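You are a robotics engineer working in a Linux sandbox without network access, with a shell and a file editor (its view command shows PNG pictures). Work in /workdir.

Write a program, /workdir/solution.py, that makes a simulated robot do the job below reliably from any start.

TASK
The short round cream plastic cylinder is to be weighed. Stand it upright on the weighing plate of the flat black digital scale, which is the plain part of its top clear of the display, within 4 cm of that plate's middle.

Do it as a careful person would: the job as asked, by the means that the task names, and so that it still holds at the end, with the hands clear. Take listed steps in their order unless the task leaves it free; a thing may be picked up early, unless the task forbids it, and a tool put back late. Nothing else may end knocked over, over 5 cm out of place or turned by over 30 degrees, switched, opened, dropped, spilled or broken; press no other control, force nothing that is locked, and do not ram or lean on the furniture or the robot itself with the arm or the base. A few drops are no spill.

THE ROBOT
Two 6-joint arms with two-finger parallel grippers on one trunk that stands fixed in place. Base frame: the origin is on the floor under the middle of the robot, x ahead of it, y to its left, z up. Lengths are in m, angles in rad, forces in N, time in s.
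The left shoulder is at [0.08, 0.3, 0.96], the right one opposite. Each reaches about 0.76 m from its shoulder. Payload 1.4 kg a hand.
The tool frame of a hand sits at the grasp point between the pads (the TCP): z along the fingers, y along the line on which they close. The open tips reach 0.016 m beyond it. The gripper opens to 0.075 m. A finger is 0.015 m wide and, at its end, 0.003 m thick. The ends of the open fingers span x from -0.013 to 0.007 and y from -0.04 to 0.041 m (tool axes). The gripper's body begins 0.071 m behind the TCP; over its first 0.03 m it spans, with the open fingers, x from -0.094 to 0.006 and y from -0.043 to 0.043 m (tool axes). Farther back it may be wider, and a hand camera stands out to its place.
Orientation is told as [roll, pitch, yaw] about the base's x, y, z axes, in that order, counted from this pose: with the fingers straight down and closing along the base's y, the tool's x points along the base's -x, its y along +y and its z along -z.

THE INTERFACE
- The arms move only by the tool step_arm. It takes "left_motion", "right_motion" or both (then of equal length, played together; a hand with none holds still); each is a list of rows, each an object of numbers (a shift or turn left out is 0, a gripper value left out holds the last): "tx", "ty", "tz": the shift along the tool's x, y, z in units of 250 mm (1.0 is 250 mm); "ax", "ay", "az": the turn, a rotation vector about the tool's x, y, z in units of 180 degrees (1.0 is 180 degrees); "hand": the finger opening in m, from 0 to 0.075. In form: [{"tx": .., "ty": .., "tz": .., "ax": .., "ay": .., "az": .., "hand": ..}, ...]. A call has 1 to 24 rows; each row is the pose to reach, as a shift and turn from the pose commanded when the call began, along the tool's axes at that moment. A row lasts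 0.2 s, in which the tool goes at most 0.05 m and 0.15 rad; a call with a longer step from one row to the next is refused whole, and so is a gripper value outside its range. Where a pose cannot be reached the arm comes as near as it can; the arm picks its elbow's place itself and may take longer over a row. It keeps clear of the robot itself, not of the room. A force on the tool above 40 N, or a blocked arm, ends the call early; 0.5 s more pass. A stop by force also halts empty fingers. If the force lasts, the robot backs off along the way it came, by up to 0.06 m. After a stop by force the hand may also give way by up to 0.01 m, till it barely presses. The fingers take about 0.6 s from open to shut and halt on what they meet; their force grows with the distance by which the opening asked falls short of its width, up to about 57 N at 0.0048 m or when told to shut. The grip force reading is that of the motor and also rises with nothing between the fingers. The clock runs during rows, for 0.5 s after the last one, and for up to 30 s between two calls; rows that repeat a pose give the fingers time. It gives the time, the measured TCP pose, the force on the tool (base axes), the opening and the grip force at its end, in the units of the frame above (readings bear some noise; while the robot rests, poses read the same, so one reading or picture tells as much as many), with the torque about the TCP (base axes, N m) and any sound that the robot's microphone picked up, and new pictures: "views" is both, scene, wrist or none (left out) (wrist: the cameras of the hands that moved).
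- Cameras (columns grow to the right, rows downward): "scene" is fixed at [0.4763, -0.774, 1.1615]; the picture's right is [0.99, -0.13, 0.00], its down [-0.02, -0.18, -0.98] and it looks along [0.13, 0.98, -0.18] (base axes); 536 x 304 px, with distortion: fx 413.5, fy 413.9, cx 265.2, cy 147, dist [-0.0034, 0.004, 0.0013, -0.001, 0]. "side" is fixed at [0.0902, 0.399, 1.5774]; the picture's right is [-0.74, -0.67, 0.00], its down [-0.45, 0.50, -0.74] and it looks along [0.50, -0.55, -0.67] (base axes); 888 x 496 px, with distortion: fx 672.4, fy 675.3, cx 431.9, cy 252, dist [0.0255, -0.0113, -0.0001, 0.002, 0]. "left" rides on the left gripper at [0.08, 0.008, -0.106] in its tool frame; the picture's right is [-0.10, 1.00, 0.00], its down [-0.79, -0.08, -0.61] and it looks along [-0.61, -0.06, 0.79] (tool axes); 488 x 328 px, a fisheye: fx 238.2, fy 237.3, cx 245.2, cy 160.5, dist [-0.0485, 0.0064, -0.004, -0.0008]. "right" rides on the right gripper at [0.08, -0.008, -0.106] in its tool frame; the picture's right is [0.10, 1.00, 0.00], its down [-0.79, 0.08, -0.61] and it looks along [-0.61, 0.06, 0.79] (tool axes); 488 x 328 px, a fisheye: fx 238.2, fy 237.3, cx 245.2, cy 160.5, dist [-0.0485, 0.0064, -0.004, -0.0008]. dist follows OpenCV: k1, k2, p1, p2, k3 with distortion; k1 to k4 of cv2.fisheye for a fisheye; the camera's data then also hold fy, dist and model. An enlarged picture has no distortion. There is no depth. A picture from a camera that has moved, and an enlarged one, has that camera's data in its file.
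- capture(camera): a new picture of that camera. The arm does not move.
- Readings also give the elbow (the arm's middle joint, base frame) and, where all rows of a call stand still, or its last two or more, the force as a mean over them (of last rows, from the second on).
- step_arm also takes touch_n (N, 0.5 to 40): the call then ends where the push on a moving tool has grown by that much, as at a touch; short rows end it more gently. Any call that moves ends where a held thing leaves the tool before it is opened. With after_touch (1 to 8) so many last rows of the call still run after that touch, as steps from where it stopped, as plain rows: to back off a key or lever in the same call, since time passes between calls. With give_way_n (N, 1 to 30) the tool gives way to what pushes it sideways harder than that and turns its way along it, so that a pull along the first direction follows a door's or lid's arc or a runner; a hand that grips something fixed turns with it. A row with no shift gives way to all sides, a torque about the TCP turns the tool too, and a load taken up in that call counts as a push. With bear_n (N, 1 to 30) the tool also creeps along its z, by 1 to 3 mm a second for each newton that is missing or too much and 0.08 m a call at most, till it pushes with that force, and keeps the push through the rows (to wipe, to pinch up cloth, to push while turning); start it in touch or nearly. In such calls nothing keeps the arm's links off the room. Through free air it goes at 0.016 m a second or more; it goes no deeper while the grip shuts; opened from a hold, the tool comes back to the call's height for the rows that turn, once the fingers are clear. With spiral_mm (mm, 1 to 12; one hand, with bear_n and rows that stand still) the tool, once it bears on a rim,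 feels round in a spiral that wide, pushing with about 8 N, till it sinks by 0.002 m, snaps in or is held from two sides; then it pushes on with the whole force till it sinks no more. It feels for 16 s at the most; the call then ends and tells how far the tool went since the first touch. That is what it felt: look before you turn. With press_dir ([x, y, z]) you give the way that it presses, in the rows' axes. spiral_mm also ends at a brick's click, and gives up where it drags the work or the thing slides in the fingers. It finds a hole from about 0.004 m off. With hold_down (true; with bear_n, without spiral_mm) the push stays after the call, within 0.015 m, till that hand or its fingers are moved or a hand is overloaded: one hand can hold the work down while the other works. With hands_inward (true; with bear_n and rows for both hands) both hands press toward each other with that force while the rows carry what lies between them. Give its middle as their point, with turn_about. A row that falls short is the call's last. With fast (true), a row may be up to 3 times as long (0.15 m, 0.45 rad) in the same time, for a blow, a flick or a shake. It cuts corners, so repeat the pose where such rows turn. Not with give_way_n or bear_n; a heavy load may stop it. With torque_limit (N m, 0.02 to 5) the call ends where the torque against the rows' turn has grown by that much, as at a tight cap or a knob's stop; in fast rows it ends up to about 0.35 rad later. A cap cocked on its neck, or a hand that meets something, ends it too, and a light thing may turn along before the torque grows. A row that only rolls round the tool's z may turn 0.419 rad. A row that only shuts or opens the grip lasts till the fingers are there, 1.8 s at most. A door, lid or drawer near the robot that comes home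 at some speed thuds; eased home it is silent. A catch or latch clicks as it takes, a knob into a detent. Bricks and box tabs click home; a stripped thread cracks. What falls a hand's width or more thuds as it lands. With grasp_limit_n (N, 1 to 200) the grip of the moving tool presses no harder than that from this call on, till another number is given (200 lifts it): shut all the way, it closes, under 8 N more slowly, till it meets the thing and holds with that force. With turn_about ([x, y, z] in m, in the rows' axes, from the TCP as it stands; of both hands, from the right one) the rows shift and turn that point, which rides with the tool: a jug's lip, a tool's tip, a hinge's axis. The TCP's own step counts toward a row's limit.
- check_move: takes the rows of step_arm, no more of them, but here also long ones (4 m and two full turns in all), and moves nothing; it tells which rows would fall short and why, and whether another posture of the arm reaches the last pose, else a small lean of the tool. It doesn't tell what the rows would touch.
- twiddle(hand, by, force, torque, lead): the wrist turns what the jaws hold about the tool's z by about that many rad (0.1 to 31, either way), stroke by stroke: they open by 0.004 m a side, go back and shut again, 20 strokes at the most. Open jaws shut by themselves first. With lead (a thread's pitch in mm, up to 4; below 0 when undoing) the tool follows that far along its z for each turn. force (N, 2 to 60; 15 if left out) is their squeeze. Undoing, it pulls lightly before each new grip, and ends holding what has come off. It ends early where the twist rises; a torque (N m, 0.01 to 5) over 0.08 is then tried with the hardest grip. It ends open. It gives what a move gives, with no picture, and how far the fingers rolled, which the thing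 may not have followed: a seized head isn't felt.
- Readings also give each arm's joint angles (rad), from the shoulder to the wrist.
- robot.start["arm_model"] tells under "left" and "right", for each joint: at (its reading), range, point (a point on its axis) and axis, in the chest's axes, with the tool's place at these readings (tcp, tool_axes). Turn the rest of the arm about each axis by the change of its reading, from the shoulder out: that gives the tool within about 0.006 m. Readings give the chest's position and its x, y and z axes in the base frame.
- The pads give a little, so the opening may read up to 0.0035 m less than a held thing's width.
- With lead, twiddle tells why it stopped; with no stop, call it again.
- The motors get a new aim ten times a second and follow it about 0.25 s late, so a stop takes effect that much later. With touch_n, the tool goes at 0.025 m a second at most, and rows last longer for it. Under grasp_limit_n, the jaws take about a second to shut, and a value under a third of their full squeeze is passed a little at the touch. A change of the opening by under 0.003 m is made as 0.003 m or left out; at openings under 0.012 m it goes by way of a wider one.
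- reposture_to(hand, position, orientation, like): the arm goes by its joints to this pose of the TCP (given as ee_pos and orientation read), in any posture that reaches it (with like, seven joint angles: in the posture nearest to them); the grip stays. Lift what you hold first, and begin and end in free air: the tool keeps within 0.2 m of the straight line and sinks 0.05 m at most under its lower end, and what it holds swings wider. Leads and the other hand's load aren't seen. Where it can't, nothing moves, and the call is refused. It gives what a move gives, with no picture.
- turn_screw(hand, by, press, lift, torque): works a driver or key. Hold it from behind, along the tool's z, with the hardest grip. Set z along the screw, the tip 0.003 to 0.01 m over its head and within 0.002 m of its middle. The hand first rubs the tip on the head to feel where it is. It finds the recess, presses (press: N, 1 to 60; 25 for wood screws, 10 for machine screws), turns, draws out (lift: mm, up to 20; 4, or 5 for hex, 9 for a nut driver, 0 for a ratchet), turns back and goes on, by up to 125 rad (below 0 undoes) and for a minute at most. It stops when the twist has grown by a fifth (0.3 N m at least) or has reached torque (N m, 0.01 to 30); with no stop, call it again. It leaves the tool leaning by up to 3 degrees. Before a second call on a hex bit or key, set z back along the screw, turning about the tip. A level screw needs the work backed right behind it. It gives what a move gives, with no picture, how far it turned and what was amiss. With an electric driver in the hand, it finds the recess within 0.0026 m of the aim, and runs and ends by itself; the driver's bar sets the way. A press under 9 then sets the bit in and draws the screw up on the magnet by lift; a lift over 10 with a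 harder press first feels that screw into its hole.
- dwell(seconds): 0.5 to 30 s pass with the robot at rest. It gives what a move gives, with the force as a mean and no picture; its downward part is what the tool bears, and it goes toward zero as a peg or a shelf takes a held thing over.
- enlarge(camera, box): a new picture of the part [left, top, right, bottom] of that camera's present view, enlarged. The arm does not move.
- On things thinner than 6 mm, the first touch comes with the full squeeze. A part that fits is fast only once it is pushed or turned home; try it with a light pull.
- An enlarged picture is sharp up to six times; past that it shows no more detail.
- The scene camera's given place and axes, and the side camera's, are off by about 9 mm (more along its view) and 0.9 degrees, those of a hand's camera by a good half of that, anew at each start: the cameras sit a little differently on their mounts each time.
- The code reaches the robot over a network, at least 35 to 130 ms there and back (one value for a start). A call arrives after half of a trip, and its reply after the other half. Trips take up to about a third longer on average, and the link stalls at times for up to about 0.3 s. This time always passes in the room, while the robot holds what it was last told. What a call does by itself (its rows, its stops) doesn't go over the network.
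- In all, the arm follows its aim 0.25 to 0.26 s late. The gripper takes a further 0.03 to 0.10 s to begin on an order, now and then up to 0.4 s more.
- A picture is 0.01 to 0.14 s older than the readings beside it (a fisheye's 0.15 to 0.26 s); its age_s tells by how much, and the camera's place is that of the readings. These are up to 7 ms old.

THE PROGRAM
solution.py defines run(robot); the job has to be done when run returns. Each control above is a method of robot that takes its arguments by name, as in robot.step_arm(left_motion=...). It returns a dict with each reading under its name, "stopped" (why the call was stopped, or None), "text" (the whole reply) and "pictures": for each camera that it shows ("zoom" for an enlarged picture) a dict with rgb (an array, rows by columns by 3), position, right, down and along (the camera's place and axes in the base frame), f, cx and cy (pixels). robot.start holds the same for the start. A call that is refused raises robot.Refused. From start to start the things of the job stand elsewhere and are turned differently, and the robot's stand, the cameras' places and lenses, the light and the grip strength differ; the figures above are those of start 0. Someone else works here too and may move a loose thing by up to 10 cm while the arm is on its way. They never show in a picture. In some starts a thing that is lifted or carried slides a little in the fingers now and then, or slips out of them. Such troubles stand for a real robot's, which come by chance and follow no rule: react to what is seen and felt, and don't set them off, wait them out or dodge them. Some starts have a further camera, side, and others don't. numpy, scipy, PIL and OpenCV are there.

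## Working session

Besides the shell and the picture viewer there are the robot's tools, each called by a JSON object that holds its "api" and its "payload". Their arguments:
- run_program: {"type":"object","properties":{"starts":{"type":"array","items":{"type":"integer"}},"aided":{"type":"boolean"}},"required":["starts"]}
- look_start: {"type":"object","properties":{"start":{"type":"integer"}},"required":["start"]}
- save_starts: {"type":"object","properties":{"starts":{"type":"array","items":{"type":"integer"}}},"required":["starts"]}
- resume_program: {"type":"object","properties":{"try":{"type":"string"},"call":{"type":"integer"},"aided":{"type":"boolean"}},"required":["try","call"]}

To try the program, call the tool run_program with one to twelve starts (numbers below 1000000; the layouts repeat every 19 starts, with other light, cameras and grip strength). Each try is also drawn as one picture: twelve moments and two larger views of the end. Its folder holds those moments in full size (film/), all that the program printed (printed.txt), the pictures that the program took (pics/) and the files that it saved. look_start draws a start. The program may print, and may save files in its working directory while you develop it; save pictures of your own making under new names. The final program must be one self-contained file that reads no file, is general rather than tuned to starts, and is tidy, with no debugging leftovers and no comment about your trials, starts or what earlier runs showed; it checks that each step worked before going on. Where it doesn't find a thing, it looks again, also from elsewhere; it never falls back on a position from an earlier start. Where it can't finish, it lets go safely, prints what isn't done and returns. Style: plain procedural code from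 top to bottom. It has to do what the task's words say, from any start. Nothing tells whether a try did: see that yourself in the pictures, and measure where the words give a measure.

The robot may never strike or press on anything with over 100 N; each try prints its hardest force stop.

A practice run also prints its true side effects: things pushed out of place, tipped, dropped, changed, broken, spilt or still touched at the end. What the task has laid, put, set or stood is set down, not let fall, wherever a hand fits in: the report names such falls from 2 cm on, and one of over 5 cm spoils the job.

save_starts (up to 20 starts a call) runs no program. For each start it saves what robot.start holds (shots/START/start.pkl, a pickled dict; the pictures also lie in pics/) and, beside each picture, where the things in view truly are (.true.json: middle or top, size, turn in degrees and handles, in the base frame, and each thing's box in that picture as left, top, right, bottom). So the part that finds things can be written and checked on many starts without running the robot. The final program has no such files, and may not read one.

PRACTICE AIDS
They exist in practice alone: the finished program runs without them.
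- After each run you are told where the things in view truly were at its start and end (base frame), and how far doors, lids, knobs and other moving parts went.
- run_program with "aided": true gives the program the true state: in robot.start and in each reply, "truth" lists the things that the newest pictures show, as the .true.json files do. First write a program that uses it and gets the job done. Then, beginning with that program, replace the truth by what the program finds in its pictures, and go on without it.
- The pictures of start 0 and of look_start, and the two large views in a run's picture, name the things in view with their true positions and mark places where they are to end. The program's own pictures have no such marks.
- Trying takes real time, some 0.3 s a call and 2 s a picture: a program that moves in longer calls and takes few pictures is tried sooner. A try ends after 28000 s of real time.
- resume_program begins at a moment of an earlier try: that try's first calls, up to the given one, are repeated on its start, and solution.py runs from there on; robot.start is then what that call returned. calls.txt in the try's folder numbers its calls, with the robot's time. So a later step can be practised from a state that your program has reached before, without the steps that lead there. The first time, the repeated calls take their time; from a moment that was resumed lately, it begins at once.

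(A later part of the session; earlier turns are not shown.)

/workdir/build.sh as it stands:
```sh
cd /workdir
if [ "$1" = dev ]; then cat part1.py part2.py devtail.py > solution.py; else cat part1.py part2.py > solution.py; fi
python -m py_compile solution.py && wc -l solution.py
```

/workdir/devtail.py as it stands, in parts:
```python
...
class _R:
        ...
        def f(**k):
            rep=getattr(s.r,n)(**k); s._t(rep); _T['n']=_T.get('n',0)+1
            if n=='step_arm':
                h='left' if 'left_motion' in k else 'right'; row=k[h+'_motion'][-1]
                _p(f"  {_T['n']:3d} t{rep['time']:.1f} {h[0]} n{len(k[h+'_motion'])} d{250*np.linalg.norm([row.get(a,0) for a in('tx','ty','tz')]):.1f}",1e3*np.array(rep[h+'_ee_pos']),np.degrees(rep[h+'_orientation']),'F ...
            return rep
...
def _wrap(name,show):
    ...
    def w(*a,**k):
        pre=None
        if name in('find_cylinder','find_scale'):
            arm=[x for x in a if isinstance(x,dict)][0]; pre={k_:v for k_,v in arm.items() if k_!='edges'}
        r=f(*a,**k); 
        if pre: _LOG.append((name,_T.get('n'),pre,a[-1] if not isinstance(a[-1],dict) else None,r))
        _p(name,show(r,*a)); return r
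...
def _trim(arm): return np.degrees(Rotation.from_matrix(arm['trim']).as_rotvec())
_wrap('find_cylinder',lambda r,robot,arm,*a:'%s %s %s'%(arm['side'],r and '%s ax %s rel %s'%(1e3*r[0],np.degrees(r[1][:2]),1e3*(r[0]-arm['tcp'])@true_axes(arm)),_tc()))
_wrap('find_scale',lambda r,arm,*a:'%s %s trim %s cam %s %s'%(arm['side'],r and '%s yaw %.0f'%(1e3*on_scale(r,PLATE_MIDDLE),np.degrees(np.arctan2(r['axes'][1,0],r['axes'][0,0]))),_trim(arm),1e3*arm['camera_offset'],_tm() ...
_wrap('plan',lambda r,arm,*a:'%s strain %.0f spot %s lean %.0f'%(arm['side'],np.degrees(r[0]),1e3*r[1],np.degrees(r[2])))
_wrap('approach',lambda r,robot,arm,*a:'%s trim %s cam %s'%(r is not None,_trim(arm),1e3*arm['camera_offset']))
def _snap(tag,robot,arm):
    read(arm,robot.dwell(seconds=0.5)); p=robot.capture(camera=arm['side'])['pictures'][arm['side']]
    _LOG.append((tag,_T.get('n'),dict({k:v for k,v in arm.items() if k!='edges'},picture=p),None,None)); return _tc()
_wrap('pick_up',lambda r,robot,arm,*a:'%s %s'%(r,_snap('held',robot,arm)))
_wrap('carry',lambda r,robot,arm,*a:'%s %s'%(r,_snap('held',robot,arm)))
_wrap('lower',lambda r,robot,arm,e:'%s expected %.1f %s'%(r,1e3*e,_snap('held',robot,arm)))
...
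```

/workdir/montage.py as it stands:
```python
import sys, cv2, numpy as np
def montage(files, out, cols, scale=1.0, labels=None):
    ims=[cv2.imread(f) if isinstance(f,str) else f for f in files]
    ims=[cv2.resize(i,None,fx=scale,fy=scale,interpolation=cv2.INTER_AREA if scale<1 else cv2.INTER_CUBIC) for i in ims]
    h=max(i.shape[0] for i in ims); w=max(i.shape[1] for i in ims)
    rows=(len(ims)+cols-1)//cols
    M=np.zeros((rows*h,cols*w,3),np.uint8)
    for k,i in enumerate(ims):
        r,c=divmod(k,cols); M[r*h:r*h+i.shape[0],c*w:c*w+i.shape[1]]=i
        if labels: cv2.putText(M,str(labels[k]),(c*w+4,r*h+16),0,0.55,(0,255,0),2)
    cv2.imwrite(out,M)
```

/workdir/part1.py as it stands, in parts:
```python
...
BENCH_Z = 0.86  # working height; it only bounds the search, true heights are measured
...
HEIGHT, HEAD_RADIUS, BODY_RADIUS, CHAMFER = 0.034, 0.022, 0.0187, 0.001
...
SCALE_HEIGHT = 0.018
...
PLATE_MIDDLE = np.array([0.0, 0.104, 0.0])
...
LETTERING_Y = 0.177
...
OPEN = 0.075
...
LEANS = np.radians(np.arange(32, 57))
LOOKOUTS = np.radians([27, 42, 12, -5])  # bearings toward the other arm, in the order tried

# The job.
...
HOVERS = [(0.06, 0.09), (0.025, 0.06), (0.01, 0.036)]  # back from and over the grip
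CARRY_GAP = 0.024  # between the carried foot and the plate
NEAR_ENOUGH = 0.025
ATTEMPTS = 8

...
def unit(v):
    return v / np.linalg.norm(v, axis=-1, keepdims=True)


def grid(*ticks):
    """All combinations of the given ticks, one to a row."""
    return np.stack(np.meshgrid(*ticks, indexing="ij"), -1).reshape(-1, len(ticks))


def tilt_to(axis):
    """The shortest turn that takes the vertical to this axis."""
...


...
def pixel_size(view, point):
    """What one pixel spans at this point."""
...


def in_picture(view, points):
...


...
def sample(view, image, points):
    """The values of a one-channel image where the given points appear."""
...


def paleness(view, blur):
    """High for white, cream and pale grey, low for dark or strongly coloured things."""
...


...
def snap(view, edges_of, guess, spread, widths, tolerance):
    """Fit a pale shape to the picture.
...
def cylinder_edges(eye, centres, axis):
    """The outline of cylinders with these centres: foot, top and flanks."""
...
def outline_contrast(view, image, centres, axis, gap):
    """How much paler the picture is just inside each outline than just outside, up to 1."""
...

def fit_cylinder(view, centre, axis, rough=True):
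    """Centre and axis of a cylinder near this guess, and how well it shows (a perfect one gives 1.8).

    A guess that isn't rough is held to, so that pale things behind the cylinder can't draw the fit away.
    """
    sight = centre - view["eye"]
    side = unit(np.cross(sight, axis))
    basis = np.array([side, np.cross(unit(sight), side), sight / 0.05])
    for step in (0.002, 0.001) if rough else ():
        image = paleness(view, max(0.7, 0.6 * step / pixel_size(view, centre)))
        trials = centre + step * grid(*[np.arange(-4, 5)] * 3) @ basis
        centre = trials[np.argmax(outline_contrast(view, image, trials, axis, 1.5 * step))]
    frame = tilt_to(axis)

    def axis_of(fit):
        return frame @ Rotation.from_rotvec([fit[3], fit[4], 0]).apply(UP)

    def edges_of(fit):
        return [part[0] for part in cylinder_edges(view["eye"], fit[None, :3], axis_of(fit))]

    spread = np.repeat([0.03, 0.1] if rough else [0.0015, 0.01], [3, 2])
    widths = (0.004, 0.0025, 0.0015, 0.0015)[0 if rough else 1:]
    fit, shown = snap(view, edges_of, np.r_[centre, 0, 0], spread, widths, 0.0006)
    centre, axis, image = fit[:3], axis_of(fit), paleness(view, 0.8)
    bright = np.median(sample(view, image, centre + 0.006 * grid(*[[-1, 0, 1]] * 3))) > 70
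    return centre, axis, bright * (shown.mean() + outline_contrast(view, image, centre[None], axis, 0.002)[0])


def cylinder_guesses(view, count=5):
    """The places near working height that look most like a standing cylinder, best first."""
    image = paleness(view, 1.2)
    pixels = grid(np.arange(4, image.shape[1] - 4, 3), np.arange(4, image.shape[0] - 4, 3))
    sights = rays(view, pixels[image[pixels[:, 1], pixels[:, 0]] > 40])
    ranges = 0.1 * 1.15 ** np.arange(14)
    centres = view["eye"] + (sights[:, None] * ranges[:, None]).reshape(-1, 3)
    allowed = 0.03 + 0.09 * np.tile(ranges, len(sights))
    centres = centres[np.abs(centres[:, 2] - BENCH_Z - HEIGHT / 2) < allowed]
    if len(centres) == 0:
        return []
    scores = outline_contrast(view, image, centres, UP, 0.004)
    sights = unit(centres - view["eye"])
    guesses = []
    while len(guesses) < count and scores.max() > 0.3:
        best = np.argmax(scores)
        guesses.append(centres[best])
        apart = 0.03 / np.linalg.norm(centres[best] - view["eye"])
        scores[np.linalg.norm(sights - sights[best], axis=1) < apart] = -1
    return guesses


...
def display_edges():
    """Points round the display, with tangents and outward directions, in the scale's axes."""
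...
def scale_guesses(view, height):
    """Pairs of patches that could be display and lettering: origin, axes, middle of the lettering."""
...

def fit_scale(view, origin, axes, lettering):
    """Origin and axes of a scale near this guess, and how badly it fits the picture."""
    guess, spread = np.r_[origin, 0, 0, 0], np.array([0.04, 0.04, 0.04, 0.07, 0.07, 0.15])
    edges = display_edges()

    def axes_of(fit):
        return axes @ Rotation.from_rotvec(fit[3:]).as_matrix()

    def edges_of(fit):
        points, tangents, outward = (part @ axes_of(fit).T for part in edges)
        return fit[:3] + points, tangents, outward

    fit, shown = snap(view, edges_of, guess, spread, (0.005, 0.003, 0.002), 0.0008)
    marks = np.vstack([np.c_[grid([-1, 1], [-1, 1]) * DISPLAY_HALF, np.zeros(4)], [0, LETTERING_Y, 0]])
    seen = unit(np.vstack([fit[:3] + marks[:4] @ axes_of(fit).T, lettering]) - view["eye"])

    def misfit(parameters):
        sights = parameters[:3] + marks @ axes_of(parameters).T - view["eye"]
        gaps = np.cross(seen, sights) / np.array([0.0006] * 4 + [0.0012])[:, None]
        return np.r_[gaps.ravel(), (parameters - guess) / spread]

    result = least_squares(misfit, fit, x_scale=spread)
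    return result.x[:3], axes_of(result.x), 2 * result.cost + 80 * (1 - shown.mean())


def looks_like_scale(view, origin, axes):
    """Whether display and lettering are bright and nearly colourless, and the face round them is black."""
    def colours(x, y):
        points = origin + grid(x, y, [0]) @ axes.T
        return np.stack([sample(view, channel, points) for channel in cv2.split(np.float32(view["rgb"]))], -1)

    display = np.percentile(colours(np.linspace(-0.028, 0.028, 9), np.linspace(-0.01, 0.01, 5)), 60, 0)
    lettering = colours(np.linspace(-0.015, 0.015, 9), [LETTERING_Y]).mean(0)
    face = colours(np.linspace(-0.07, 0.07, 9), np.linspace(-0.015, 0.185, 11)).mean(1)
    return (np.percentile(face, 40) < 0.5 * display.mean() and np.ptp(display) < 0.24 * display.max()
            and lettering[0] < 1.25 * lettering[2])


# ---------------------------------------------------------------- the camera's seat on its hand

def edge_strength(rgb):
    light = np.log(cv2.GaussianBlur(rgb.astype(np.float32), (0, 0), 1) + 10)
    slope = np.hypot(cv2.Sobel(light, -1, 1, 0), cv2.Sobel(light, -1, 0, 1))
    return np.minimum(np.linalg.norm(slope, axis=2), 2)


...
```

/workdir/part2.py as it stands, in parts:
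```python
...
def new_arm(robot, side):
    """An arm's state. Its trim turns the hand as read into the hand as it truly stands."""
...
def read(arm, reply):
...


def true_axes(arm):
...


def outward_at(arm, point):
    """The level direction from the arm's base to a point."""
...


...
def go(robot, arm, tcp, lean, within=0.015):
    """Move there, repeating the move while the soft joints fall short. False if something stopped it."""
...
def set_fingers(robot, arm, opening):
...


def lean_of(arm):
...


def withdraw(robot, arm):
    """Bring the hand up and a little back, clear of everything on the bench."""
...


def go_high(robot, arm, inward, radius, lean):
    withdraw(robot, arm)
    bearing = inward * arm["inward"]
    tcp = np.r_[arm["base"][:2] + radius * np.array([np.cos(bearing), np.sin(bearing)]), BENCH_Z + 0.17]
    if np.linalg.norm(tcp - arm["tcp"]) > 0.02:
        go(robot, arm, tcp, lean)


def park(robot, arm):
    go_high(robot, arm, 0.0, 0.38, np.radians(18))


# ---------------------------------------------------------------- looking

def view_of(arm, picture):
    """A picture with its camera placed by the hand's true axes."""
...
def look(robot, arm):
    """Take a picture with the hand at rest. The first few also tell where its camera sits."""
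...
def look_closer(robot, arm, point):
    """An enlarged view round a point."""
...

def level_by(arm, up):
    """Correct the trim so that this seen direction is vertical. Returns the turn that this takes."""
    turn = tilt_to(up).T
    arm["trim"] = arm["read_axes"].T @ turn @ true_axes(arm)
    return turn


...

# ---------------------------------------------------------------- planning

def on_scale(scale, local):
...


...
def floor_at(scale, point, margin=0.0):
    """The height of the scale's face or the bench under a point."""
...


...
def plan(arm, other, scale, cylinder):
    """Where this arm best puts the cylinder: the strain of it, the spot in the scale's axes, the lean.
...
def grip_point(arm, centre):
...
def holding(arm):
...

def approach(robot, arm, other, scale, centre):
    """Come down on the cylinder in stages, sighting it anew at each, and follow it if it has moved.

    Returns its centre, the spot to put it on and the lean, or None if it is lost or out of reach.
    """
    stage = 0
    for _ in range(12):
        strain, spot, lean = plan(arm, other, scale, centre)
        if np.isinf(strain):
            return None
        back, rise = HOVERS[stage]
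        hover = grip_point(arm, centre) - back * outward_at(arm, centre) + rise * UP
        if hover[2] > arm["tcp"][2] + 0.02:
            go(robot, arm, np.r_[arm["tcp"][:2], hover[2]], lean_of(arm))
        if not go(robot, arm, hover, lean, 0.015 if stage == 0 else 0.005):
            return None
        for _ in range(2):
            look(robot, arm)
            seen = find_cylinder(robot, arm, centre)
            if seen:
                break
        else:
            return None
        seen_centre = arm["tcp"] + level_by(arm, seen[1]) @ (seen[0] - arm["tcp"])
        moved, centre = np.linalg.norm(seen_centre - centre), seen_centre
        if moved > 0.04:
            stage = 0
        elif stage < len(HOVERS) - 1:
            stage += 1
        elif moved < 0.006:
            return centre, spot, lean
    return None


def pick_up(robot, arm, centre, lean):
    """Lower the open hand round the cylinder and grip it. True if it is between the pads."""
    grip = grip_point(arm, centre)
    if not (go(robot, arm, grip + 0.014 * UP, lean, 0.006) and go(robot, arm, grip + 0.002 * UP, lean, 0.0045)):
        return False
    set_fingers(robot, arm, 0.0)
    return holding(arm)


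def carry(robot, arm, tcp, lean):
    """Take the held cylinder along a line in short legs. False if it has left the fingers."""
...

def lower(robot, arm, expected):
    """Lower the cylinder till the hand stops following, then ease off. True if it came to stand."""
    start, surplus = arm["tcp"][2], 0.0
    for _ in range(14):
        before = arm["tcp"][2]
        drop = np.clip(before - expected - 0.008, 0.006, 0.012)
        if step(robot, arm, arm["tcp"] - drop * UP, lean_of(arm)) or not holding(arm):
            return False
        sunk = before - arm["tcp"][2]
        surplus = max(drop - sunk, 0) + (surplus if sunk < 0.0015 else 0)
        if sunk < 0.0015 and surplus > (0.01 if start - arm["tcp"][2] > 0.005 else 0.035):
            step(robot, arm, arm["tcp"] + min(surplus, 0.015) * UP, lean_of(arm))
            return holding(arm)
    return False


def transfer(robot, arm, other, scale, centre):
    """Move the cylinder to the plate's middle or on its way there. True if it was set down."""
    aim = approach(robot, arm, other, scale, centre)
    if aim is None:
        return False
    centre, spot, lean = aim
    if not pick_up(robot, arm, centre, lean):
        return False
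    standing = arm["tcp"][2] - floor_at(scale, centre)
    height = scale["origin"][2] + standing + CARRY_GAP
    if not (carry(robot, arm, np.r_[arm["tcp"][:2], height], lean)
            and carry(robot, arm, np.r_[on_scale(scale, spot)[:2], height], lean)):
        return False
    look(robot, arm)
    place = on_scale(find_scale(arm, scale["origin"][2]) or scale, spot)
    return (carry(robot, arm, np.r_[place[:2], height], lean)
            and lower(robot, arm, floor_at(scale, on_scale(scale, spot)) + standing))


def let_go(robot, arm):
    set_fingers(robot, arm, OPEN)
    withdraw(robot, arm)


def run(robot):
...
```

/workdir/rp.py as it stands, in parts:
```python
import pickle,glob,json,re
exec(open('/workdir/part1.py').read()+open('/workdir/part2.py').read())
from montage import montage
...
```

```bash
cd /workdir; python - <<'E'
s=open('part1.py').read()
a=s.index('def fit_cylinder('); b=s.index('def cylinder_guesses(')
s=s[:a]+'''def best_overlap(view, centre):
    """The place within about a centimetre of this one where an upright cylinder matches best."""
    sight = centre - view["eye"]
    side = unit(np.cross(sight, UP))
    basis = np.array([side, np.cross(unit(sight), side), sight / 0.05])
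    for step in (0.002, 0.001):
        image = paleness(view, max(0.7, 0.6 * step / pixel_size(view, centre)))
        trials = centre + step * grid(*[np.arange(-4, 5)] * 3) @ basis
        centre = trials[np.argmax(outline_contrast(view, image, trials, UP, 1.5 * step))]
    return centre


def fit_cylinder(view, centre, axis, firm):
    """Centre and axis of a cylinder close to this guess, and how clearly it shows (up to about 1.7).

    A firm guess is held to, so that pale things behind the cylinder can't draw the fit away.
    """
    frame = tilt_to(axis)

    def axis_of(fit):
        return frame @ Rotation.from_rotvec([fit[3], fit[4], 0]).apply(UP)

    def edges_of(fit):
        return [part[0] for part in cylinder_edges(view["eye"], fit[None, :3], axis_of(fit))]

    spread = np.repeat([0.0015, 0.01] if firm else [0.03, 0.1], [3, 2])
    fit, shown = snap(view, edges_of, np.r_[centre, 0, 0], spread, (0.003, 0.002, 0.0015, 0.0015), 0.0006)
    centre, axis, image = fit[:3], axis_of(fit), paleness(view, 0.8)
    if np.median(sample(view, image, centre + 0.006 * grid(*[[-1, 0, 1]] * 3))) < 70:
        return centre, axis, 0.0
    return centre, axis, shown.mean() + outline_contrast(view, image, centre[None], axis, 0.002)[0]


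'''+s[b:]
a=s.index('def looks_like_scale('); b=s.index("# ---------------------------------------------------------------- the camera's seat")
s=s[:a]+'''def looks_like_scale(view, origin, axes):
    """Whether display and lettering are bright and nearly colourless, on a black face."""
    channels = cv2.split(np.float32(view["rgb"]))

    def colour(points, percentile):
        return np.percentile([sample(view, part, origin + points @ axes.T) for part in channels], percentile, 1)

    row = np.linspace(-1, 1, 9)
    rim, _, outward = display_edges()
    display = colour(grid(0.028 * row, 0.01 * row, [0]), 60)
    lettering = colour(grid(0.015 * row, [LETTERING_Y], [0]), 60)
    round_display = colour(rim + 0.008 * outward, 65)
    round_lettering = colour(grid(0.04 * row, [LETTERING_Y - 0.018, LETTERING_Y + 0.014], [0]), 60)
    plate = colour(PLATE_MIDDLE + grid(0.07 * row, 0.07 * row, [0]), 30)
    return (max(round_display.mean(), plate.mean()) < 0.47 * display.mean()
            and round_lettering.mean() < 0.65 * lettering.mean()
            and np.ptp(display) < 0.24 * display.max() and lettering[0] < 1.25 * lettering[2])


'''+s[b:]
s=s.replace('''def fit_scale(view, origin, axes, lettering):
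    """Origin and axes of a scale near this guess, and how badly it fits the picture."""
    guess, spread = np.r_[origin, 0, 0, 0], np.array([0.04, 0.04, 0.04, 0.07, 0.07, 0.15])''','''def fit_scale(view, origin, axes, lettering, tilt):
    """Origin and axes of a scale near this guess, and how badly it fits. It may seem tilted by about tilt."""
    guess, spread = np.r_[origin, 0, 0, 0], np.array([0.04, 0.04, 0.04, tilt, tilt, 0.15])''')
s=s.replace('''LOOKOUTS = np.radians([27, 42, 12, -5])  # bearings toward the other arm, in the order tried
''','''PARKED = (0.0, 0.38, 0.31)  # bearing toward the other arm, distance from the base, lean
LOOKOUTS = [(0.47, 0.46, 0.5), (0.17, 0.42, 0.42), (0.73, 0.46, 0.5), (-0.14, 0.42, 0.42), (0.4, 0.4, 0.35)]
''')
s=s.replace('ATTEMPTS = 8','ATTEMPTS = 12').replace('''NEAR_ENOUGH''','''CLEAR, FAINT = 1.36, 1.0  # how clearly the cylinder has to show anywhere, and where it is known to be
NEAR_ENOUGH''')
open('part1.py','w').write(s)

s=open('part2.py').read()
a=s.index('def go_high('); b=s.index('# ---------------------------------------------------------------- looking')
s=s[:a]+'''def go_high(robot, arm, inward, radius, lean):
    """Go to a pose well over the bench."""
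    withdraw(robot, arm)
    bearing = inward * arm["inward"]
    tcp = np.r_[arm["base"][:2] + radius * np.array([np.cos(bearing), np.sin(bearing)]), BENCH_Z + 0.17]
    if np.linalg.norm(tcp - arm["tcp"]) > 0.02:
        go(robot, arm, tcp, lean)


'''+s[b:]
a=s.index('def level_by('); b=s.index('# ---------------------------------------------------------------- planning')
s=s[:a]+'''def level_by(arm, point, up):
    """Correct the trim so that a seen direction is vertical. Returns where a seen point then lies."""
    turn = tilt_to(up).T
    arm["trim"] = arm["read_axes"].T @ turn @ true_axes(arm)
    return arm["tcp"] + turn @ (point - arm["tcp"])


def in_workspace(point):
    return 0.25 < point[0] < 0.85 and abs(point[1]) < 0.6 and abs(point[2] - BENCH_Z - 0.025) < 0.06


def find_scale(arm, height, tilt):
    """Origin and axes of the scale in the last picture, or None."""
    view = view_of(arm, arm["picture"])
    fits = [fit_scale(view, *guess, tilt) for guess in scale_guesses(view, height) if in_workspace(guess[0])]
    for origin, axes, misfit in sorted(fits, key=lambda fit: fit[2]):
        if misfit < 20 and looks_like_scale(view, origin, axes):
            return {"origin": origin, "axes": axes}
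    return None


def find_cylinder(robot, arm, expected=None, known=False):
    """Centre and axis of the standing cylinder, or None.

    The last picture proposes it; an enlarged one, taken later, has to show it in the same place.
    """
    view = view_of(arm, arm["picture"])

    def proposals():
        if expected is not None:
            yield fit_cylinder(view, best_overlap(view, expected), UP, False), False
        if known:
            yield fit_cylinder(view, expected, UP, True), True
        guesses = [best_overlap(view, guess) for guess in cylinder_guesses(view) if in_workspace(guess)]
        for fit in sorted((fit_cylinder(view, guess, UP, False) for guess in guesses), key=lambda fit: -fit[2]):
            yield fit, False

    for (first, axis, clarity), firm in proposals():
        needed = FAINT if firm else CLEAR
        if clarity > needed - 0.05 and in_workspace(first) and in_picture(view, first):
            centre, axis, second_clarity = fit_cylinder(look_closer(robot, arm, first), first, axis, firm)
            steady = np.linalg.norm(centre - first) < 0.002 + 0.04 * np.linalg.norm(first - view["eye"])
            if (clarity + second_clarity) / 2 > needed and steady and axis[2] > np.cos(0.2):
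                return centre, axis
    return None


def survey(robot, arm):
    """Look from one high pose after another. Returns the scale and the cylinder's centre, or None for each."""
    scale = cylinder = None
    for lookout in LOOKOUTS:
        go_high(robot, arm, *lookout)
        look(robot, arm)
        if scale is None and (seen := find_scale(arm, BENCH_Z + SCALE_HEIGHT, 0.07)):
            up = seen["axes"][:, 2]
            scale = {"origin": level_by(arm, seen["origin"], up), "axes": tilt_to(up).T @ seen["axes"]}
        cylinder = cylinder or find_cylinder(robot, arm)
        if scale and cylinder:
            break
    return scale, cylinder and cylinder[0]


'''+s[b:]
a=s.index('def approach('); b=s.index('def pick_up(')
s=s[:a]+'''def approach(robot, arm, other, scale, centre):
    """Come down on the cylinder in stages, sighting it anew at each, and follow it if it has moved.

    Returns its centre, or None if it is lost. The hand stays away from one that is out of reach.
    """
    stage, last = 0, len(HOVERS) - 1
    for _ in range(12):
        strain, _, lean = plan(arm, other, scale, centre)
        if np.isinf(strain):
            return centre
        back, rise = HOVERS[stage]
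        hover = grip_point(arm, centre) - back * outward_at(arm, centre) + rise * UP
        if hover[2] > arm["tcp"][2] + 0.015:
            go(robot, arm, np.r_[arm["tcp"][:2], hover[2]], lean_of(arm))
        if not go(robot, arm, hover, lean, 0.006 if stage else 0.015):
            return None
        look(robot, arm)
        seen = find_cylinder(robot, arm, centre, known=stage > 0)
        if seen is None:
            look(robot, arm)
            seen = find_cylinder(robot, arm, centre, known=stage > 0)
        if seen is None and stage == 0:
            return None
        if seen is None:
            stage, last = stage - 1, 1
            continue
        before, centre = centre, level_by(arm, *seen)
        moved = np.linalg.norm(centre - before)
        if stage == last and moved < 0.006:
            return centre
        stage = 0 if moved > 0.04 else min(stage + 1, last)
    return None


'''+s[b:]
a=s.index('def lower(')
s=s[:a]+'''def lower(robot, arm, expected):
    """Lower the cylinder till the hand stops following, then ease off. True if it came to stand.

    The joints are so soft that a few centimetres of surplus push with only a few newtons.
    """
    surplus = 0.0
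    for _ in range(20):
        before = arm["tcp"][2]
        drop = np.clip(before - expected - 0.008, 0.006, 0.012)
        stopped = step(robot, arm, arm["tcp"] - drop * UP, lean_of(arm))
        if not holding(arm):
            return False
        sunk = before - arm["tcp"][2]
        surplus = surplus + drop - sunk if sunk < 0.0015 else 0.0
        if stopped or surplus > (0.009 if arm["tcp"][2] < expected + 0.008 else 0.028):
            step(robot, arm, arm["tcp"] + surplus * UP, lean_of(arm))
            return holding(arm)
    return False


def transfer(robot, arm, scale, centre, spot, lean):
    """Take the cylinder to a spot given in the scale's axes and let go. True if it was set down."""
    set_down = False
    if pick_up(robot, arm, centre, lean):
        standing = arm["tcp"][2] - floor_at(scale, centre)
        height = scale["origin"][2] + standing + CARRY_GAP
        if (carry(robot, arm, np.r_[arm["tcp"][:2], height], lean)
                and carry(robot, arm, np.r_[on_scale(scale, spot)[:2], height], lean)):
            look(robot, arm)
            place = on_scale(find_scale(arm, scale["origin"][2], 0.025) or scale, spot)
            carry(robot, arm, np.r_[place[:2], height], lean)
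        if holding(arm):
            set_down = lower(robot, arm, floor_at(scale, arm["tcp"]) + standing)
        else:
            print("The cylinder slipped out of the fingers.")
            go(robot, arm, arm["tcp"] + 0.03 * UP, lean)
    set_fingers(robot, arm, OPEN)
    withdraw(robot, arm)
    return set_down


def stands_on_plate(scale, centre):
    local = (centre - scale["origin"]) @ scale["axes"] - PLATE_MIDDLE
    return np.linalg.norm(local[:2]) < NEAR_ENOUGH and abs(local[2] - HEIGHT / 2) < 0.02


def run(robot):
    arm, other = new_arm(robot, "left"), new_arm(robot, "right")
    go_high(robot, arm, *PARKED)
    done = set_down = taken_over = False
    for _ in range(ATTEMPTS):
        go_high(robot, other, *PARKED)
        scale, centre = survey(robot, arm)
        if scale is None or centre is None:
            arm, other = other, arm
            continue
        done = set_down and stands_on_plate(scale, centre)
        if done:
            break
        if not taken_over and plan(other, arm, scale, centre)[0] < plan(arm, other, scale, centre)[0]:
            arm, other, taken_over = other, arm, True
            continue
        centre = approach(robot, arm, other, scale, centre)
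        if centre is None:
            taken_over = False
            continue
        strain, spot, lean = plan(arm, other, scale, centre)
        if np.isinf(strain):
            arm, other, taken_over = other, arm, True
            continue
        set_down, taken_over = transfer(robot, arm, scale, centre, spot, lean), False
    go_high(robot, other, *PARKED)
    go_high(robot, arm, *PARKED)
    if done:
        print("The cylinder stands upright on the middle of the weighing plate.")
    else:
        print("Not done: the cylinder was not seen standing on the middle of the weighing plate.")
'''
open('part2.py','w').write(s)
s=open('devtail.py').read()
s=s.replace("_wrap('approach',lambda r,robot,arm,*a:'%s trim","_wrap('approach',lambda r,robot,arm,*a:'%s trim")
s=s.replace("_LOG.append((name,_T.get('n'),pre,a[-1] if not isinstance(a[-1],dict) else None,r))","_LOG.append((name,_T.get('n'),pre,a[2] if len(a)>2 and name=='find_cylinder' else a[1] if name=='find_scale' else None,r))")
s=s.replace("_wrap('find_cylinder',lambda r,robot,arm,*a:'%s %s %s'%(arm['side'],","""_Q=[]; _fc=fit_cylinder
def fit_cylinder(v,c,a,firm):
    r=_fc(v,c,a,firm); _Q.append('%s%s%.2f'%('z' if v['dist'] is None else '','f' if firm else '',r[2])); return r
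def _q():
    s=' '.join(q for q in _Q if not q.endswith('0.00')); _Q.clear(); return s
_wrap('find_cylinder',lambda r,robot,arm,*a:'%s [%s] %s %s'%(arm['side'],_q(),""")
s=s.replace("_wrap('carry',lambda r,robot,arm,*a:'%s %s'%(r,_snap('held',robot,arm)))","_wrap('carry',lambda r,robot,arm,*a:r)")
s=s.replace("_wrap('pick_up',lambda r,robot,arm,*a:'%s %s'%(r,_snap('held',robot,arm)))","_wrap('pick_up',lambda r,robot,arm,*a:r)")
open('devtail.py','w').write(s)
E
sh build.sh dev; cat > t19.py <<'E'
from rp import *
items=pickle.load(open('items.pkl','rb'))
T=[];F=[];S=[0,0]
for name,v,C,M in items:
    for g in cylinder_guesses(v):
        if not in_workspace(g): continue
        c,a,s=fit_cylinder(v,best_overlap(v,g),UP,False)
        if in_workspace(c) and a[2]>np.cos(.2): (T if C is not None and np.linalg.norm(c-C)<.045 else F).append((round(s,2),name))
    if M is not None:
        fits=[fit_scale(v,*g,.07) for g in scale_guesses(v,.878) if in_workspace(g[0])]
        ok=[f for f in sorted(fits,key=lambda f:f[2]) if f[2]<20 and looks_like_scale(v,*f[:2])]
        if ok: S[int(np.linalg.norm(ok[0][0]+ok[0][1]@PLATE_MIDDLE-M)>.06)]+=1
print(len(T),[(float(a),b) for a,b in sorted(T)[:16]]); print([(float(a),b) for a,b in sorted(F)[-8:]]); print('scale true/false',S)
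E
time python t19.py
```

```text
794 solution.py
120 [(0.88, '006_start14_39_r'), (0.97, '007_start0_51_r'), (0.98, '007_start0_86_r'), (1.0, '4_18_c_l'), (1.01, '007_start0_82_r'), (1.02, '007_start0_60_r'), (1.04, '007_start0_55_r'), (1.12, '007_start14_89_l'), (1.13, '4_17_s2_l'), (1.21, '4_8_s1_l'), (1.23, '4_14_s2_l'), (1.26, '4_18_a_l'), (1.31, '4_18_s1_l'), (1.37, '4_0_s2_l'), (1.39, '4_4_c_l'), (1.43, '4_6_s2_l')]
[(1.24, '4_0_b_r'), (1.24, '4_18_b_l'), (1.25, '007_start0_12_l'), (1.27, '4_0_b_r'), (1.27, '4_14_c_l'), (1.27, '4_8_b_r'), (1.29, '006_start14_39_r'), (1.29, '4_18_c_l')]
scale true/false [54, 1]
real	5m1.780s
user	4m50.257s
sys	0m28.197s
```

{"api": "run_program", "payload": {"starts": [2,11,17,18,15,6], "aided": true}}

```text
start 2: the program ran to its end; ended at 126 s after 104 calls; force stops 0; side effects: none; picture: runs/008_start2/film.png
truly, at the start (base frame, m): nylon drift middle [0.586, -0.113, 0.877], turned -7.0 degrees; kitchen scale pan top [0.62, 0.118, 0.878], turned 0.0 degrees; pedal spanner middle [0.55, 0.305, 0.868], turned 2.0 degrees; 8 mm spanner middle [0.528, -0.35, 0.863], turned 90.0 degrees; 28 mm ball bearing middle [0.56, -0.22, 0.863], turned 0.0 degrees; whip chain middle [0.551, -0.405, 0.864], turned to -0.0 degrees (shut -80.0, open 80.0); socket middle [0.56, -0.335, 0.773], turned 0.0 degrees; whip chain middle [0.55, -0.435, 0.864], turned to 0.0 degrees (shut -80.0, open 80.0); bit tray middle [0.583, -0.285, 0.77], turned 0.0 degrees; adjustable spanner middle [0.545, 0.43, 0.773], turned 95.0 degrees; whip chain middle [0.578, -0.451, 0.864], turned to -0.0 degrees (shut -80.0, open 80.0); whip chain middle [0.609, -0.416, 0.864], turned to 0.0 degrees (shut -80.0, open 80.0);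 whip chain middle [0.607, -0.44, 0.864], turned to -0.0 degrees (shut -80.0, open 80.0); g clamp middle [0.6, 0.45, 0.873], turned 80.0 degrees; small tub middle [0.6, 0.165, 0.772], turned 0.0 degrees; kitchen scale middle [0.62, 0.1, 0.869], turned 0.0 degrees
truly, at the end (base frame, m): nylon drift middle [0.627, 0.114, 0.895], turned 16.0 degrees; kitchen scale pan top [0.62, 0.118, 0.878], turned 0.0 degrees; pedal spanner middle [0.55, 0.305, 0.868], turned 2.0 degrees; 8 mm spanner middle [0.528, -0.35, 0.863], turned 90.0 degrees; 28 mm ball bearing middle [0.56, -0.22, 0.863], turned 0.0 degrees; whip chain middle [0.551, -0.405, 0.864], turned to -0.0 degrees (shut -80.0, open 80.0); whip chain middle [0.55, -0.435, 0.864], turned to 0.0 degrees (shut -80.0, open 80.0); whip chain middle [0.578, -0.451, 0.864], turned to -0.0 degrees (shut -80.0, open 80.0); whip chain middle [0.609, -0.416, 0.864], turned to 0.0 degrees (shut -80.0, open 80.0); g clamp middle [0.6, 0.45, 0.873], turned 80.0 degrees; whip chain middle [0.607, -0.44, 0.864], turned to -0.0 degrees (shut -80.0, open 80.0); bit tray middle [0.583, -0.285, 0.77], turned 0.0 degrees; kitchen scale middle [0.62, 0.1, 0.869], turned 0.0 degrees; pliers middle [0.648, -0.482, 0.868], turned -175.0 degrees; tape measure middle [0.73, 0.32, 0.893], turned 30.0 degrees; chain whip middle [0.69, -0.375, 0.865], turned 2.0 degrees
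truly, parts that move: whip chain turns from -80 (shut) to 80 (open) degrees: -0 at the start, -0 to -0 on the way, -0 at the end; whip chain turns from -80 (shut) to 80 (open) degrees: 0 at the start, 0 to 0 on the way, 0 at the end; whip chain turns from -80 (shut) to 80 (open) degrees: -0 at the start, -0 to -0 on the way, -0 at the end; whip chain turns from -80 (shut) to 80 (open) degrees: 0 at the start, 0 to 0 on the way, 0 at the end; whip chain turns from -80 (shut) to 80 (open) degrees: -0 at the start, -0 to -0 on the way, -0 at the end; kitchen scale tare button slides from 0 (shut) to 2 (open) mm: -0 at the start, -0 to -0 on the way, -0 at the end; whip chain turns from -80 (shut) to 80 (open) degrees: -0 at the start, -0 to -0 on the way, -0 at the end; brake pad box lid turns from 0 (shut) to 150 (open) degrees: -0 at the start, -0 to -0 on the way, -0 at the end
The cylinder stands upright on the middle of the weighing plate.

start 11: the program ran to its end; ended at 59 s after 50 calls; force stops 0; side effects: none; picture: runs/008_start11/film.png
truly, at the start (base frame, m): nylon drift middle [0.587, -0.06, 0.877], turned -168.0 degrees; kitchen scale pan top [0.62, 0.118, 0.878], turned 0.0 degrees; pedal spanner middle [0.55, 0.305, 0.868], turned 2.0 degrees; 8 mm spanner middle [0.528, -0.35, 0.863], turned 90.0 degrees; 28 mm ball bearing middle [0.56, -0.22, 0.863], turned 0.0 degrees; whip chain middle [0.551, -0.405, 0.864], turned to -0.0 degrees (shut -80.0, open 80.0); socket middle [0.56, -0.335, 0.773], turned 0.0 degrees; whip chain middle [0.55, -0.435, 0.864], turned to 0.0 degrees (shut -80.0, open 80.0); socket middle [0.572, -0.285, 0.773], turned 30.0 degrees; bit tray middle [0.583, -0.285, 0.77], turned 0.0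 degrees; adjustable spanner middle [0.545, 0.43, 0.773], turned 95.0 degrees; whip chain middle [0.578, -0.451, 0.864], turned to -0.0 degrees (shut -80.0, open 80.0); whip chain middle [0.609, -0.416, 0.864], turned to 0.0 degrees (shut -80.0, open 80.0); g clamp middle [0.6, 0.45, 0.873], turned 80.0 degrees; whip chain middle [0.607, -0.44, 0.864], turned to -0.0 degrees (shut -80.0, open 80.0); small tub middle [0.6, 0.165, 0.772], turned 0.0 degrees
truly, at the end (base frame, m): nylon drift middle [0.629, 0.118, 0.895], turned -152.0 degrees; kitchen scale pan top [0.62, 0.118, 0.878], turned 0.0 degrees; pedal spanner middle [0.55, 0.305, 0.868], turned 2.0 degrees; 8 mm spanner middle [0.528, -0.35, 0.863], turned 90.0 degrees; 28 mm ball bearing middle [0.56, -0.22, 0.863], turned 0.0 degrees; whip chain middle [0.551, -0.405, 0.864], turned to -0.0 degrees (shut -80.0, open 80.0); whip chain middle [0.55, -0.435, 0.864], turned to 0.0 degrees (shut -80.0, open 80.0); whip chain middle [0.578, -0.451, 0.864], turned to -0.0 degrees (shut -80.0, open 80.0); whip chain middle [0.609, -0.416, 0.864], turned to 0.0 degrees (shut -80.0, open 80.0); g clamp middle [0.6, 0.45, 0.873], turned 80.0 degrees; whip chain middle [0.607, -0.44, 0.864], turned to -0.0 degrees (shut -80.0, open 80.0); bit tray middle [0.583, -0.285, 0.77], turned 0.0 degrees; kitchen scale middle [0.62, 0.1, 0.869], turned 0.0 degrees; adjustable spanner middle [0.545, 0.43, 0.773], turned 95.0 degrees; tape measure middle [0.73, 0.32, 0.893], turned 30.0 degrees; pliers middle [0.648, -0.482, 0.868], turned -175.0 degrees
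truly, parts that move: whip chain turns from -80 (shut) to 80 (open) degrees: -0 at the start, -0 to -0 on the way, -0 at the end; whip chain turns from -80 (shut) to 80 (open) degrees: 0 at the start, 0 to 0 on the way, 0 at the end; whip chain turns from -80 (shut) to 80 (open) degrees: -0 at the start, -0 to -0 on the way, -0 at the end; whip chain turns from -80 (shut) to 80 (open) degrees: 0 at the start, 0 to 0 on the way, 0 at the end; whip chain turns from -80 (shut) to 80 (open) degrees: -0 at the start, -0 to -0 on the way, -0 at the end; kitchen scale tare button slides from 0 (shut) to 2 (open) mm: -0 at the start, -0 to -0 on the way, -0 at the end
The cylinder stands upright on the middle of the weighing plate.

start 17: the program ran to its end; ended at 63 s after 49 calls; force stops 0; side effects: none; picture: runs/008_start17/film.png
truly, at the start (base frame, m): nylon drift middle [0.567, -0.049, 0.878], turned 29.0 degrees; kitchen scale pan top [0.67, 0.168, 0.878], turned 0.0 degrees; pedal spanner middle [0.6, 0.355, 0.868], turned 2.0 degrees; 8 mm spanner middle [0.578, -0.3, 0.863], turned 90.0 degrees; whip chain middle [0.601, -0.355, 0.864], turned to -0.0 degrees (shut -80.0, open 80.0); whip chain middle [0.6, -0.385, 0.864], turned to 0.0 degrees (shut -80.0, open 80.0); socket middle [0.61, -0.285, 0.773], turned 0.0 degrees; whip chain middle [0.628, -0.401, 0.864], turned to -0.0 degrees (shut -80.0, open 80.0); 28 mm ball bearing middle [0.61, -0.17, 0.863], turned 0.0 degrees; socket middle [0.622, -0.235, 0.773], turned 30.0 degrees; whip chain middle [0.659, -0.366, 0.864], turned to 0.0 degrees (shut -80.0, open 80.0); bit tray middle [0.633, -0.235, 0.77], turned 0.0 degrees; whip chain middle [0.657, -0.39, 0.864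], turned to -0.0 degrees (shut -80.0, open 80.0); socket middle [0.634, -0.185, 0.773], turned 60.0 degrees; small tub middle [0.65, 0.215, 0.772], turned 0.0 degrees; adjustable spanner middle [0.595, 0.48, 0.773], turned 95.0 degrees
truly, at the end (base frame, m): nylon drift middle [0.667, 0.166, 0.895], turned 51.0 degrees; kitchen scale pan top [0.67, 0.168, 0.878], turned 0.0 degrees; pedal spanner middle [0.6, 0.355, 0.868], turned 2.0 degrees; 8 mm spanner middle [0.578, -0.3, 0.863], turned 90.0 degrees; whip chain middle [0.601, -0.355, 0.864], turned to -0.0 degrees (shut -80.0, open 80.0); whip chain middle [0.6, -0.385, 0.864], turned to 0.0 degrees (shut -80.0, open 80.0); whip chain middle [0.628, -0.401, 0.864], turned to -0.0 degrees (shut -80.0, open 80.0); 28 mm ball bearing middle [0.61, -0.17, 0.863], turned 0.0 degrees; whip chain middle [0.659, -0.366, 0.864], turned to 0.0 degrees (shut -80.0, open 80.0); kitchen scale middle [0.67, 0.15, 0.869], turned 0.0 degrees; g clamp middle [0.65, 0.5, 0.873], turned 80.0 degrees; pliers middle [0.698, -0.432, 0.868], turned -175.0 degrees; bit tray middle [0.633, -0.235, 0.77], turned 0.0 degrees; adjustable spanner middle [0.595, 0.48, 0.773], turned 95.0 degrees; chain whip middle [0.74, -0.325, 0.865], turned 2.0 degrees; tape measure middle [0.78, 0.37, 0.893], turned 30.0 degrees
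truly, parts that move: whip chain turns from -80 (shut) to 80 (open) degrees: -0 at the start, -0 to -0 on the way, -0 at the end; whip chain turns from -80 (shut) to 80 (open) degrees: 0 at the start, 0 to 0 on the way, 0 at the end; whip chain turns from -80 (shut) to 80 (open) degrees: -0 at the start, -0 to -0 on the way, -0 at the end; whip chain turns from -80 (shut) to 80 (open) degrees: 0 at the start, 0 to 0 on the way, 0 at the end; whip chain turns from -80 (shut) to 80 (open) degrees: -0 at the start, -0 to -0 on the way, -0 at the end; kitchen scale tare button slides from 0 (shut) to 2 (open) mm: -0 at the start, -0 to -0 on the way, -0 at the end
The cylinder stands upright on the middle of the weighing plate.

start 18: the program ran to its end; ended at 144 s after 118 calls; force stops 0; side effects: none; picture: runs/008_start18/film.png
truly, at the start (base frame, m): nylon drift middle [0.628, -0.092, 0.877], turned -163.0 degrees; kitchen scale pan top [0.67, 0.118, 0.878], turned 0.0 degrees; pedal spanner middle [0.6, 0.305, 0.868], turned 2.0 degrees; 8 mm spanner middle [0.578, -0.35, 0.863], turned 90.0 degrees; 28 mm ball bearing middle [0.61, -0.22, 0.863], turned 0.0 degrees; whip chain middle [0.601, -0.405, 0.864], turned to -0.0 degrees (shut -80.0, open 80.0); socket middle [0.61, -0.335, 0.773], turned 0.0 degrees; whip chain middle [0.6, -0.435, 0.864], turned to 0.0 degrees (shut -80.0, open 80.0); socket middle [0.622, -0.285, 0.773], turned 30.0 degrees; bit tray middle [0.633, -0.285, 0.77], turned 0.0 degrees; adjustable spanner middle [0.595, 0.43, 0.773], turned 95.0 degrees; whip chain middle [0.628, -0.451, 0.864], turned to -0.0 degrees (shut -80.0, open 80.0); whip chain middle [0.659, -0.416, 0.864], turned to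 0.0 degrees (shut -80.0, open 80.0); g clamp middle [0.65, 0.45, 0.873], turned 80.0 degrees; whip chain middle [0.657, -0.44, 0.864], turned to -0.0 degrees (shut -80.0, open 80.0); socket middle [0.61, -0.125, 0.773], turned 0.0 degrees
truly, at the end (base frame, m): nylon drift middle [0.68, 0.117, 0.895], turned -143.0 degrees; kitchen scale pan top [0.67, 0.118, 0.878], turned 0.0 degrees; pedal spanner middle [0.6, 0.305, 0.868], turned 2.0 degrees; 8 mm spanner middle [0.578, -0.35, 0.863], turned 90.0 degrees; 28 mm ball bearing middle [0.61, -0.22, 0.863], turned 0.0 degrees; whip chain middle [0.601, -0.405, 0.864], turned to -0.0 degrees (shut -80.0, open 80.0); whip chain middle [0.6, -0.435, 0.864], turned to 0.0 degrees (shut -80.0, open 80.0); whip chain middle [0.628, -0.451, 0.864], turned to -0.0 degrees (shut -80.0, open 80.0); whip chain middle [0.659, -0.416, 0.864], turned to 0.0 degrees (shut -80.0, open 80.0); whip chain middle [0.657, -0.44, 0.864], turned to -0.0 degrees (shut -80.0, open 80.0); g clamp middle [0.65, 0.45, 0.873], turned 80.0 degrees; bit tray middle [0.633, -0.285, 0.77], turned 0.0 degrees; adjustable spanner middle [0.595, 0.43, 0.773], turned 95.0 degrees; kitchen scale middle [0.67, 0.1, 0.869], turned 0.0 degrees; pliers middle [0.698, -0.482, 0.868], turned -175.0 degrees; tape measure middle [0.78, 0.32, 0.893], turned 30.0 degrees
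truly, parts that move: whip chain turns from -80 (shut) to 80 (open) degrees: -0 at the start, -0 to -0 on the way, -0 at the end; whip chain turns from -80 (shut) to 80 (open) degrees: 0 at the start, 0 to 0 on the way, 0 at the end; whip chain turns from -80 (shut) to 80 (open) degrees: -0 at the start, -0 to -0 on the way, -0 at the end; whip chain turns from -80 (shut) to 80 (open) degrees: 0 at the start, 0 to 0 on the way, 0 at the end; whip chain turns from -80 (shut) to 80 (open) degrees: -0 at the start, -0 to -0 on the way, -0 at the end; kitchen scale tare button slides from 0 (shut) to 2 (open) mm: -0 at the start, -0 to -0 on the way, -0 at the end; whip chain turns from -80 (shut) to 80 (open) degrees: -0 at the start, -0 to -0 on the way, -0 at the end; upper jockey wheel turns from 0 (shut) to 360 (open) degrees: -0.1 at the start, -0.1 to -0.1 on the way, -0.1 at the end
The cylinder stands upright on the middle of the weighing plate.

start 15: the program ran to its end; ended at 288 s after 232 calls; force stops 0; side effects: none; picture: runs/008_start15/film.png
truly, at the start (base frame, m): nylon drift middle [0.55, -0.2, 0.877], turned -137.0 degrees; kitchen scale pan top [0.62, 0.068, 0.878], turned 0.0 degrees; pedal spanner middle [0.55, 0.255, 0.868], turned 2.0 degrees; 8 mm spanner middle [0.528, -0.4, 0.863], turned 90.0 degrees; 28 mm ball bearing middle [0.56, -0.27, 0.863], turned 0.0 degrees; adjustable spanner middle [0.545, 0.38, 0.773], turned 95.0 degrees; whip chain middle [0.551, -0.455, 0.864], turned to -0.0 degrees (shut -80.0, open 80.0); bit tray middle [0.583, -0.335, 0.77], turned 0.0 degrees; g clamp middle [0.6, 0.4, 0.873], turned 80.0 degrees; whip chain middle [0.55, -0.485, 0.864], turned to 0.0 degrees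 (shut -80.0, open 80.0); whip chain middle [0.609, -0.466, 0.864], turned to 0.0 degrees (shut -80.0, open 80.0); whip chain middle [0.578, -0.501, 0.864], turned to -0.0 degrees (shut -80.0, open 80.0); whip chain middle [0.607, -0.49, 0.864], turned to -0.0 degrees (shut -80.0, open 80.0); bit tray middle [0.583, -0.115, 0.77], turned 0.0 degrees; small tub middle [0.6, 0.115, 0.772], turned 0.0 degrees; derailleur middle [0.581, 0.553, 0.881], turned 170.0 degrees
truly, at the end (base frame, m): nylon drift middle [0.571, 0.015, 0.895], turned -117.0 degrees; kitchen scale pan top [0.62, 0.068, 0.878], turned 0.0 degrees; pedal spanner middle [0.55, 0.255, 0.868], turned 2.0 degrees; 28 mm ball bearing middle [0.56, -0.27, 0.863], turned 0.0 degrees; 8 mm spanner middle [0.528, -0.4, 0.863], turned 90.0 degrees; g clamp middle [0.6, 0.4, 0.873], turned 80.0 degrees; whip chain middle [0.551, -0.455, 0.864], turned to -0.0 degrees (shut -80.0, open 80.0); whip chain middle [0.55, -0.485, 0.864], turned to 0.0 degrees (shut -80.0, open 80.0); adjustable spanner middle [0.545, 0.38, 0.773], turned 95.0 degrees; whip chain middle [0.609, -0.466, 0.864], turned to 0.0 degrees (shut -80.0, open 80.0); whip chain middle [0.578, -0.501, 0.864], turned to -0.0 degrees (shut -80.0, open 80.0); whip chain middle [0.607, -0.49, 0.864], turned to -0.0 degrees (shut -80.0, open 80.0); bit tray middle [0.583, -0.335, 0.77], turned 0.0 degrees; tape measure middle [0.73, 0.27, 0.893], turned 30.0 degrees; derailleur middle [0.581, 0.553, 0.881], turned 170.0 degrees; kitchen scale middle [0.62, 0.05, 0.869], turned 0.0 degrees
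truly, parts that move: whip chain turns from -80 (shut) to 80 (open) degrees: -0 at the start, -0 to -0 on the way, -0 at the end; whip chain turns from -80 (shut) to 80 (open) degrees: 0 at the start, 0 to 0 on the way, 0 at the end; whip chain turns from -80 (shut) to 80 (open) degrees: 0 at the start, 0 to 0 on the way, 0 at the end; whip chain turns from -80 (shut) to 80 (open) degrees: -0 at the start, -0 to -0 on the way, -0 at the end; whip chain turns from -80 (shut) to 80 (open) degrees: -0 at the start, -0 to -0 on the way, -0 at the end; kitchen scale tare button slides from 0 (shut) to 2 (open) mm: -0 at the start, -0 to -0 on the way, -0 at the end; upper jockey wheel turns from 0 (shut) to 360 (open) degrees: -0.1 at the start, -0.1 to -0.1 on the way, -0.1 at the end; derailleur cage turns from 0 (shut) to 100 (open) degrees: -0 at the start, -0 to -0 on the way, -0 at the end
Not done: the cylinder was not seen standing on the middle of the weighing plate.

start 6: the program ran to its end; ended at 62 s after 51 calls; force stops 0; side effects: none; picture: runs/008_start6/film.png
truly, at the start (base frame, m): nylon drift middle [0.599, -0.057, 0.877], turned -138.0 degrees; kitchen scale pan top [0.67, 0.118, 0.878], turned 0.0 degrees; pedal spanner middle [0.6, 0.305, 0.868], turned 2.0 degrees; 8 mm spanner middle [0.578, -0.35, 0.863], turned 90.0 degrees; whip chain middle [0.601, -0.405, 0.864], turned to -0.0 degrees (shut -80.0, open 80.0); 28 mm ball bearing middle [0.61, -0.22, 0.863], turned 0.0 degrees; whip chain middle [0.6, -0.435, 0.864], turned to 0.0 degrees (shut -80.0, open 80.0); socket middle [0.61, -0.335, 0.773], turned 0.0 degrees; socket middle [0.622, -0.285, 0.773], turned 30.0 degrees; bit tray middle [0.633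, -0.285, 0.77], turned 0.0 degrees; adjustable spanner middle [0.595, 0.43, 0.773], turned 95.0 degrees; socket middle [0.634, -0.235, 0.773], turned 60.0 degrees; whip chain middle [0.628, -0.451, 0.864], turned to -0.0 degrees (shut -80.0, open 80.0); whip chain middle [0.659, -0.416, 0.864], turned to 0.0 degrees (shut -80.0, open 80.0); g clamp middle [0.65, 0.45, 0.873], turned 80.0 degrees; whip chain middle [0.657, -0.44, 0.864], turned to -0.0 degrees (shut -80.0, open 80.0)
truly, at the end (base frame, m): nylon drift middle [0.677, 0.117, 0.895], turned -120.0 degrees; kitchen scale pan top [0.67, 0.118, 0.878], turned 0.0 degrees; pedal spanner middle [0.6, 0.305, 0.868], turned 2.0 degrees; 8 mm spanner middle [0.578, -0.35, 0.863], turned 90.0 degrees; 28 mm ball bearing middle [0.61, -0.22, 0.863], turned 0.0 degrees; whip chain middle [0.601, -0.405, 0.864], turned to -0.0 degrees (shut -80.0, open 80.0); whip chain middle [0.6, -0.435, 0.864], turned to 0.0 degrees (shut -80.0, open 80.0); whip chain middle [0.628, -0.451, 0.864], turned to -0.0 degrees (shut -80.0, open 80.0); whip chain middle [0.659, -0.416, 0.864], turned to 0.0 degrees (shut -80.0, open 80.0); g clamp middle [0.65, 0.45, 0.873], turned 80.0 degrees; whip chain middle [0.657, -0.44, 0.864], turned to -0.0 degrees (shut -80.0, open 80.0); adjustable spanner middle [0.595, 0.43, 0.773], turned 95.0 degrees; bit tray middle [0.633, -0.285, 0.77], turned 0.0 degrees; kitchen scale middle [0.67, 0.1, 0.869], turned 0.0 degrees; pliers middle [0.698, -0.482, 0.868], turned -175.0 degrees; tape measure middle [0.78, 0.32, 0.893], turned 30.0 degrees
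truly, parts that move: whip chain turns from -80 (shut) to 80 (open) degrees: -0 at the start, -0 to -0 on the way, -0 at the end; whip chain turns from -80 (shut) to 80 (open) degrees: 0 at the start, 0 to 0 on the way, 0 at the end; whip chain turns from -80 (shut) to 80 (open) degrees: -0 at the start, -0 to -0 on the way, -0 at the end; whip chain turns from -80 (shut) to 80 (open) degrees: 0 at the start, 0 to 0 on the way, 0 at the end; whip chain turns from -80 (shut) to 80 (open) degrees: -0 at the start, -0 to -0 on the way, -0 at the end; kitchen scale tare button slides from 0 (shut) to 2 (open) mm: -0 at the start, -0 to -0 on the way, -0 at the end; brake pad box lid turns from 0 (shut) to 150 (open) degrees: -0 at the start, -0 to -0 on the way, -0 at the end
The cylinder stands upright on the middle of the weighing plate.
```

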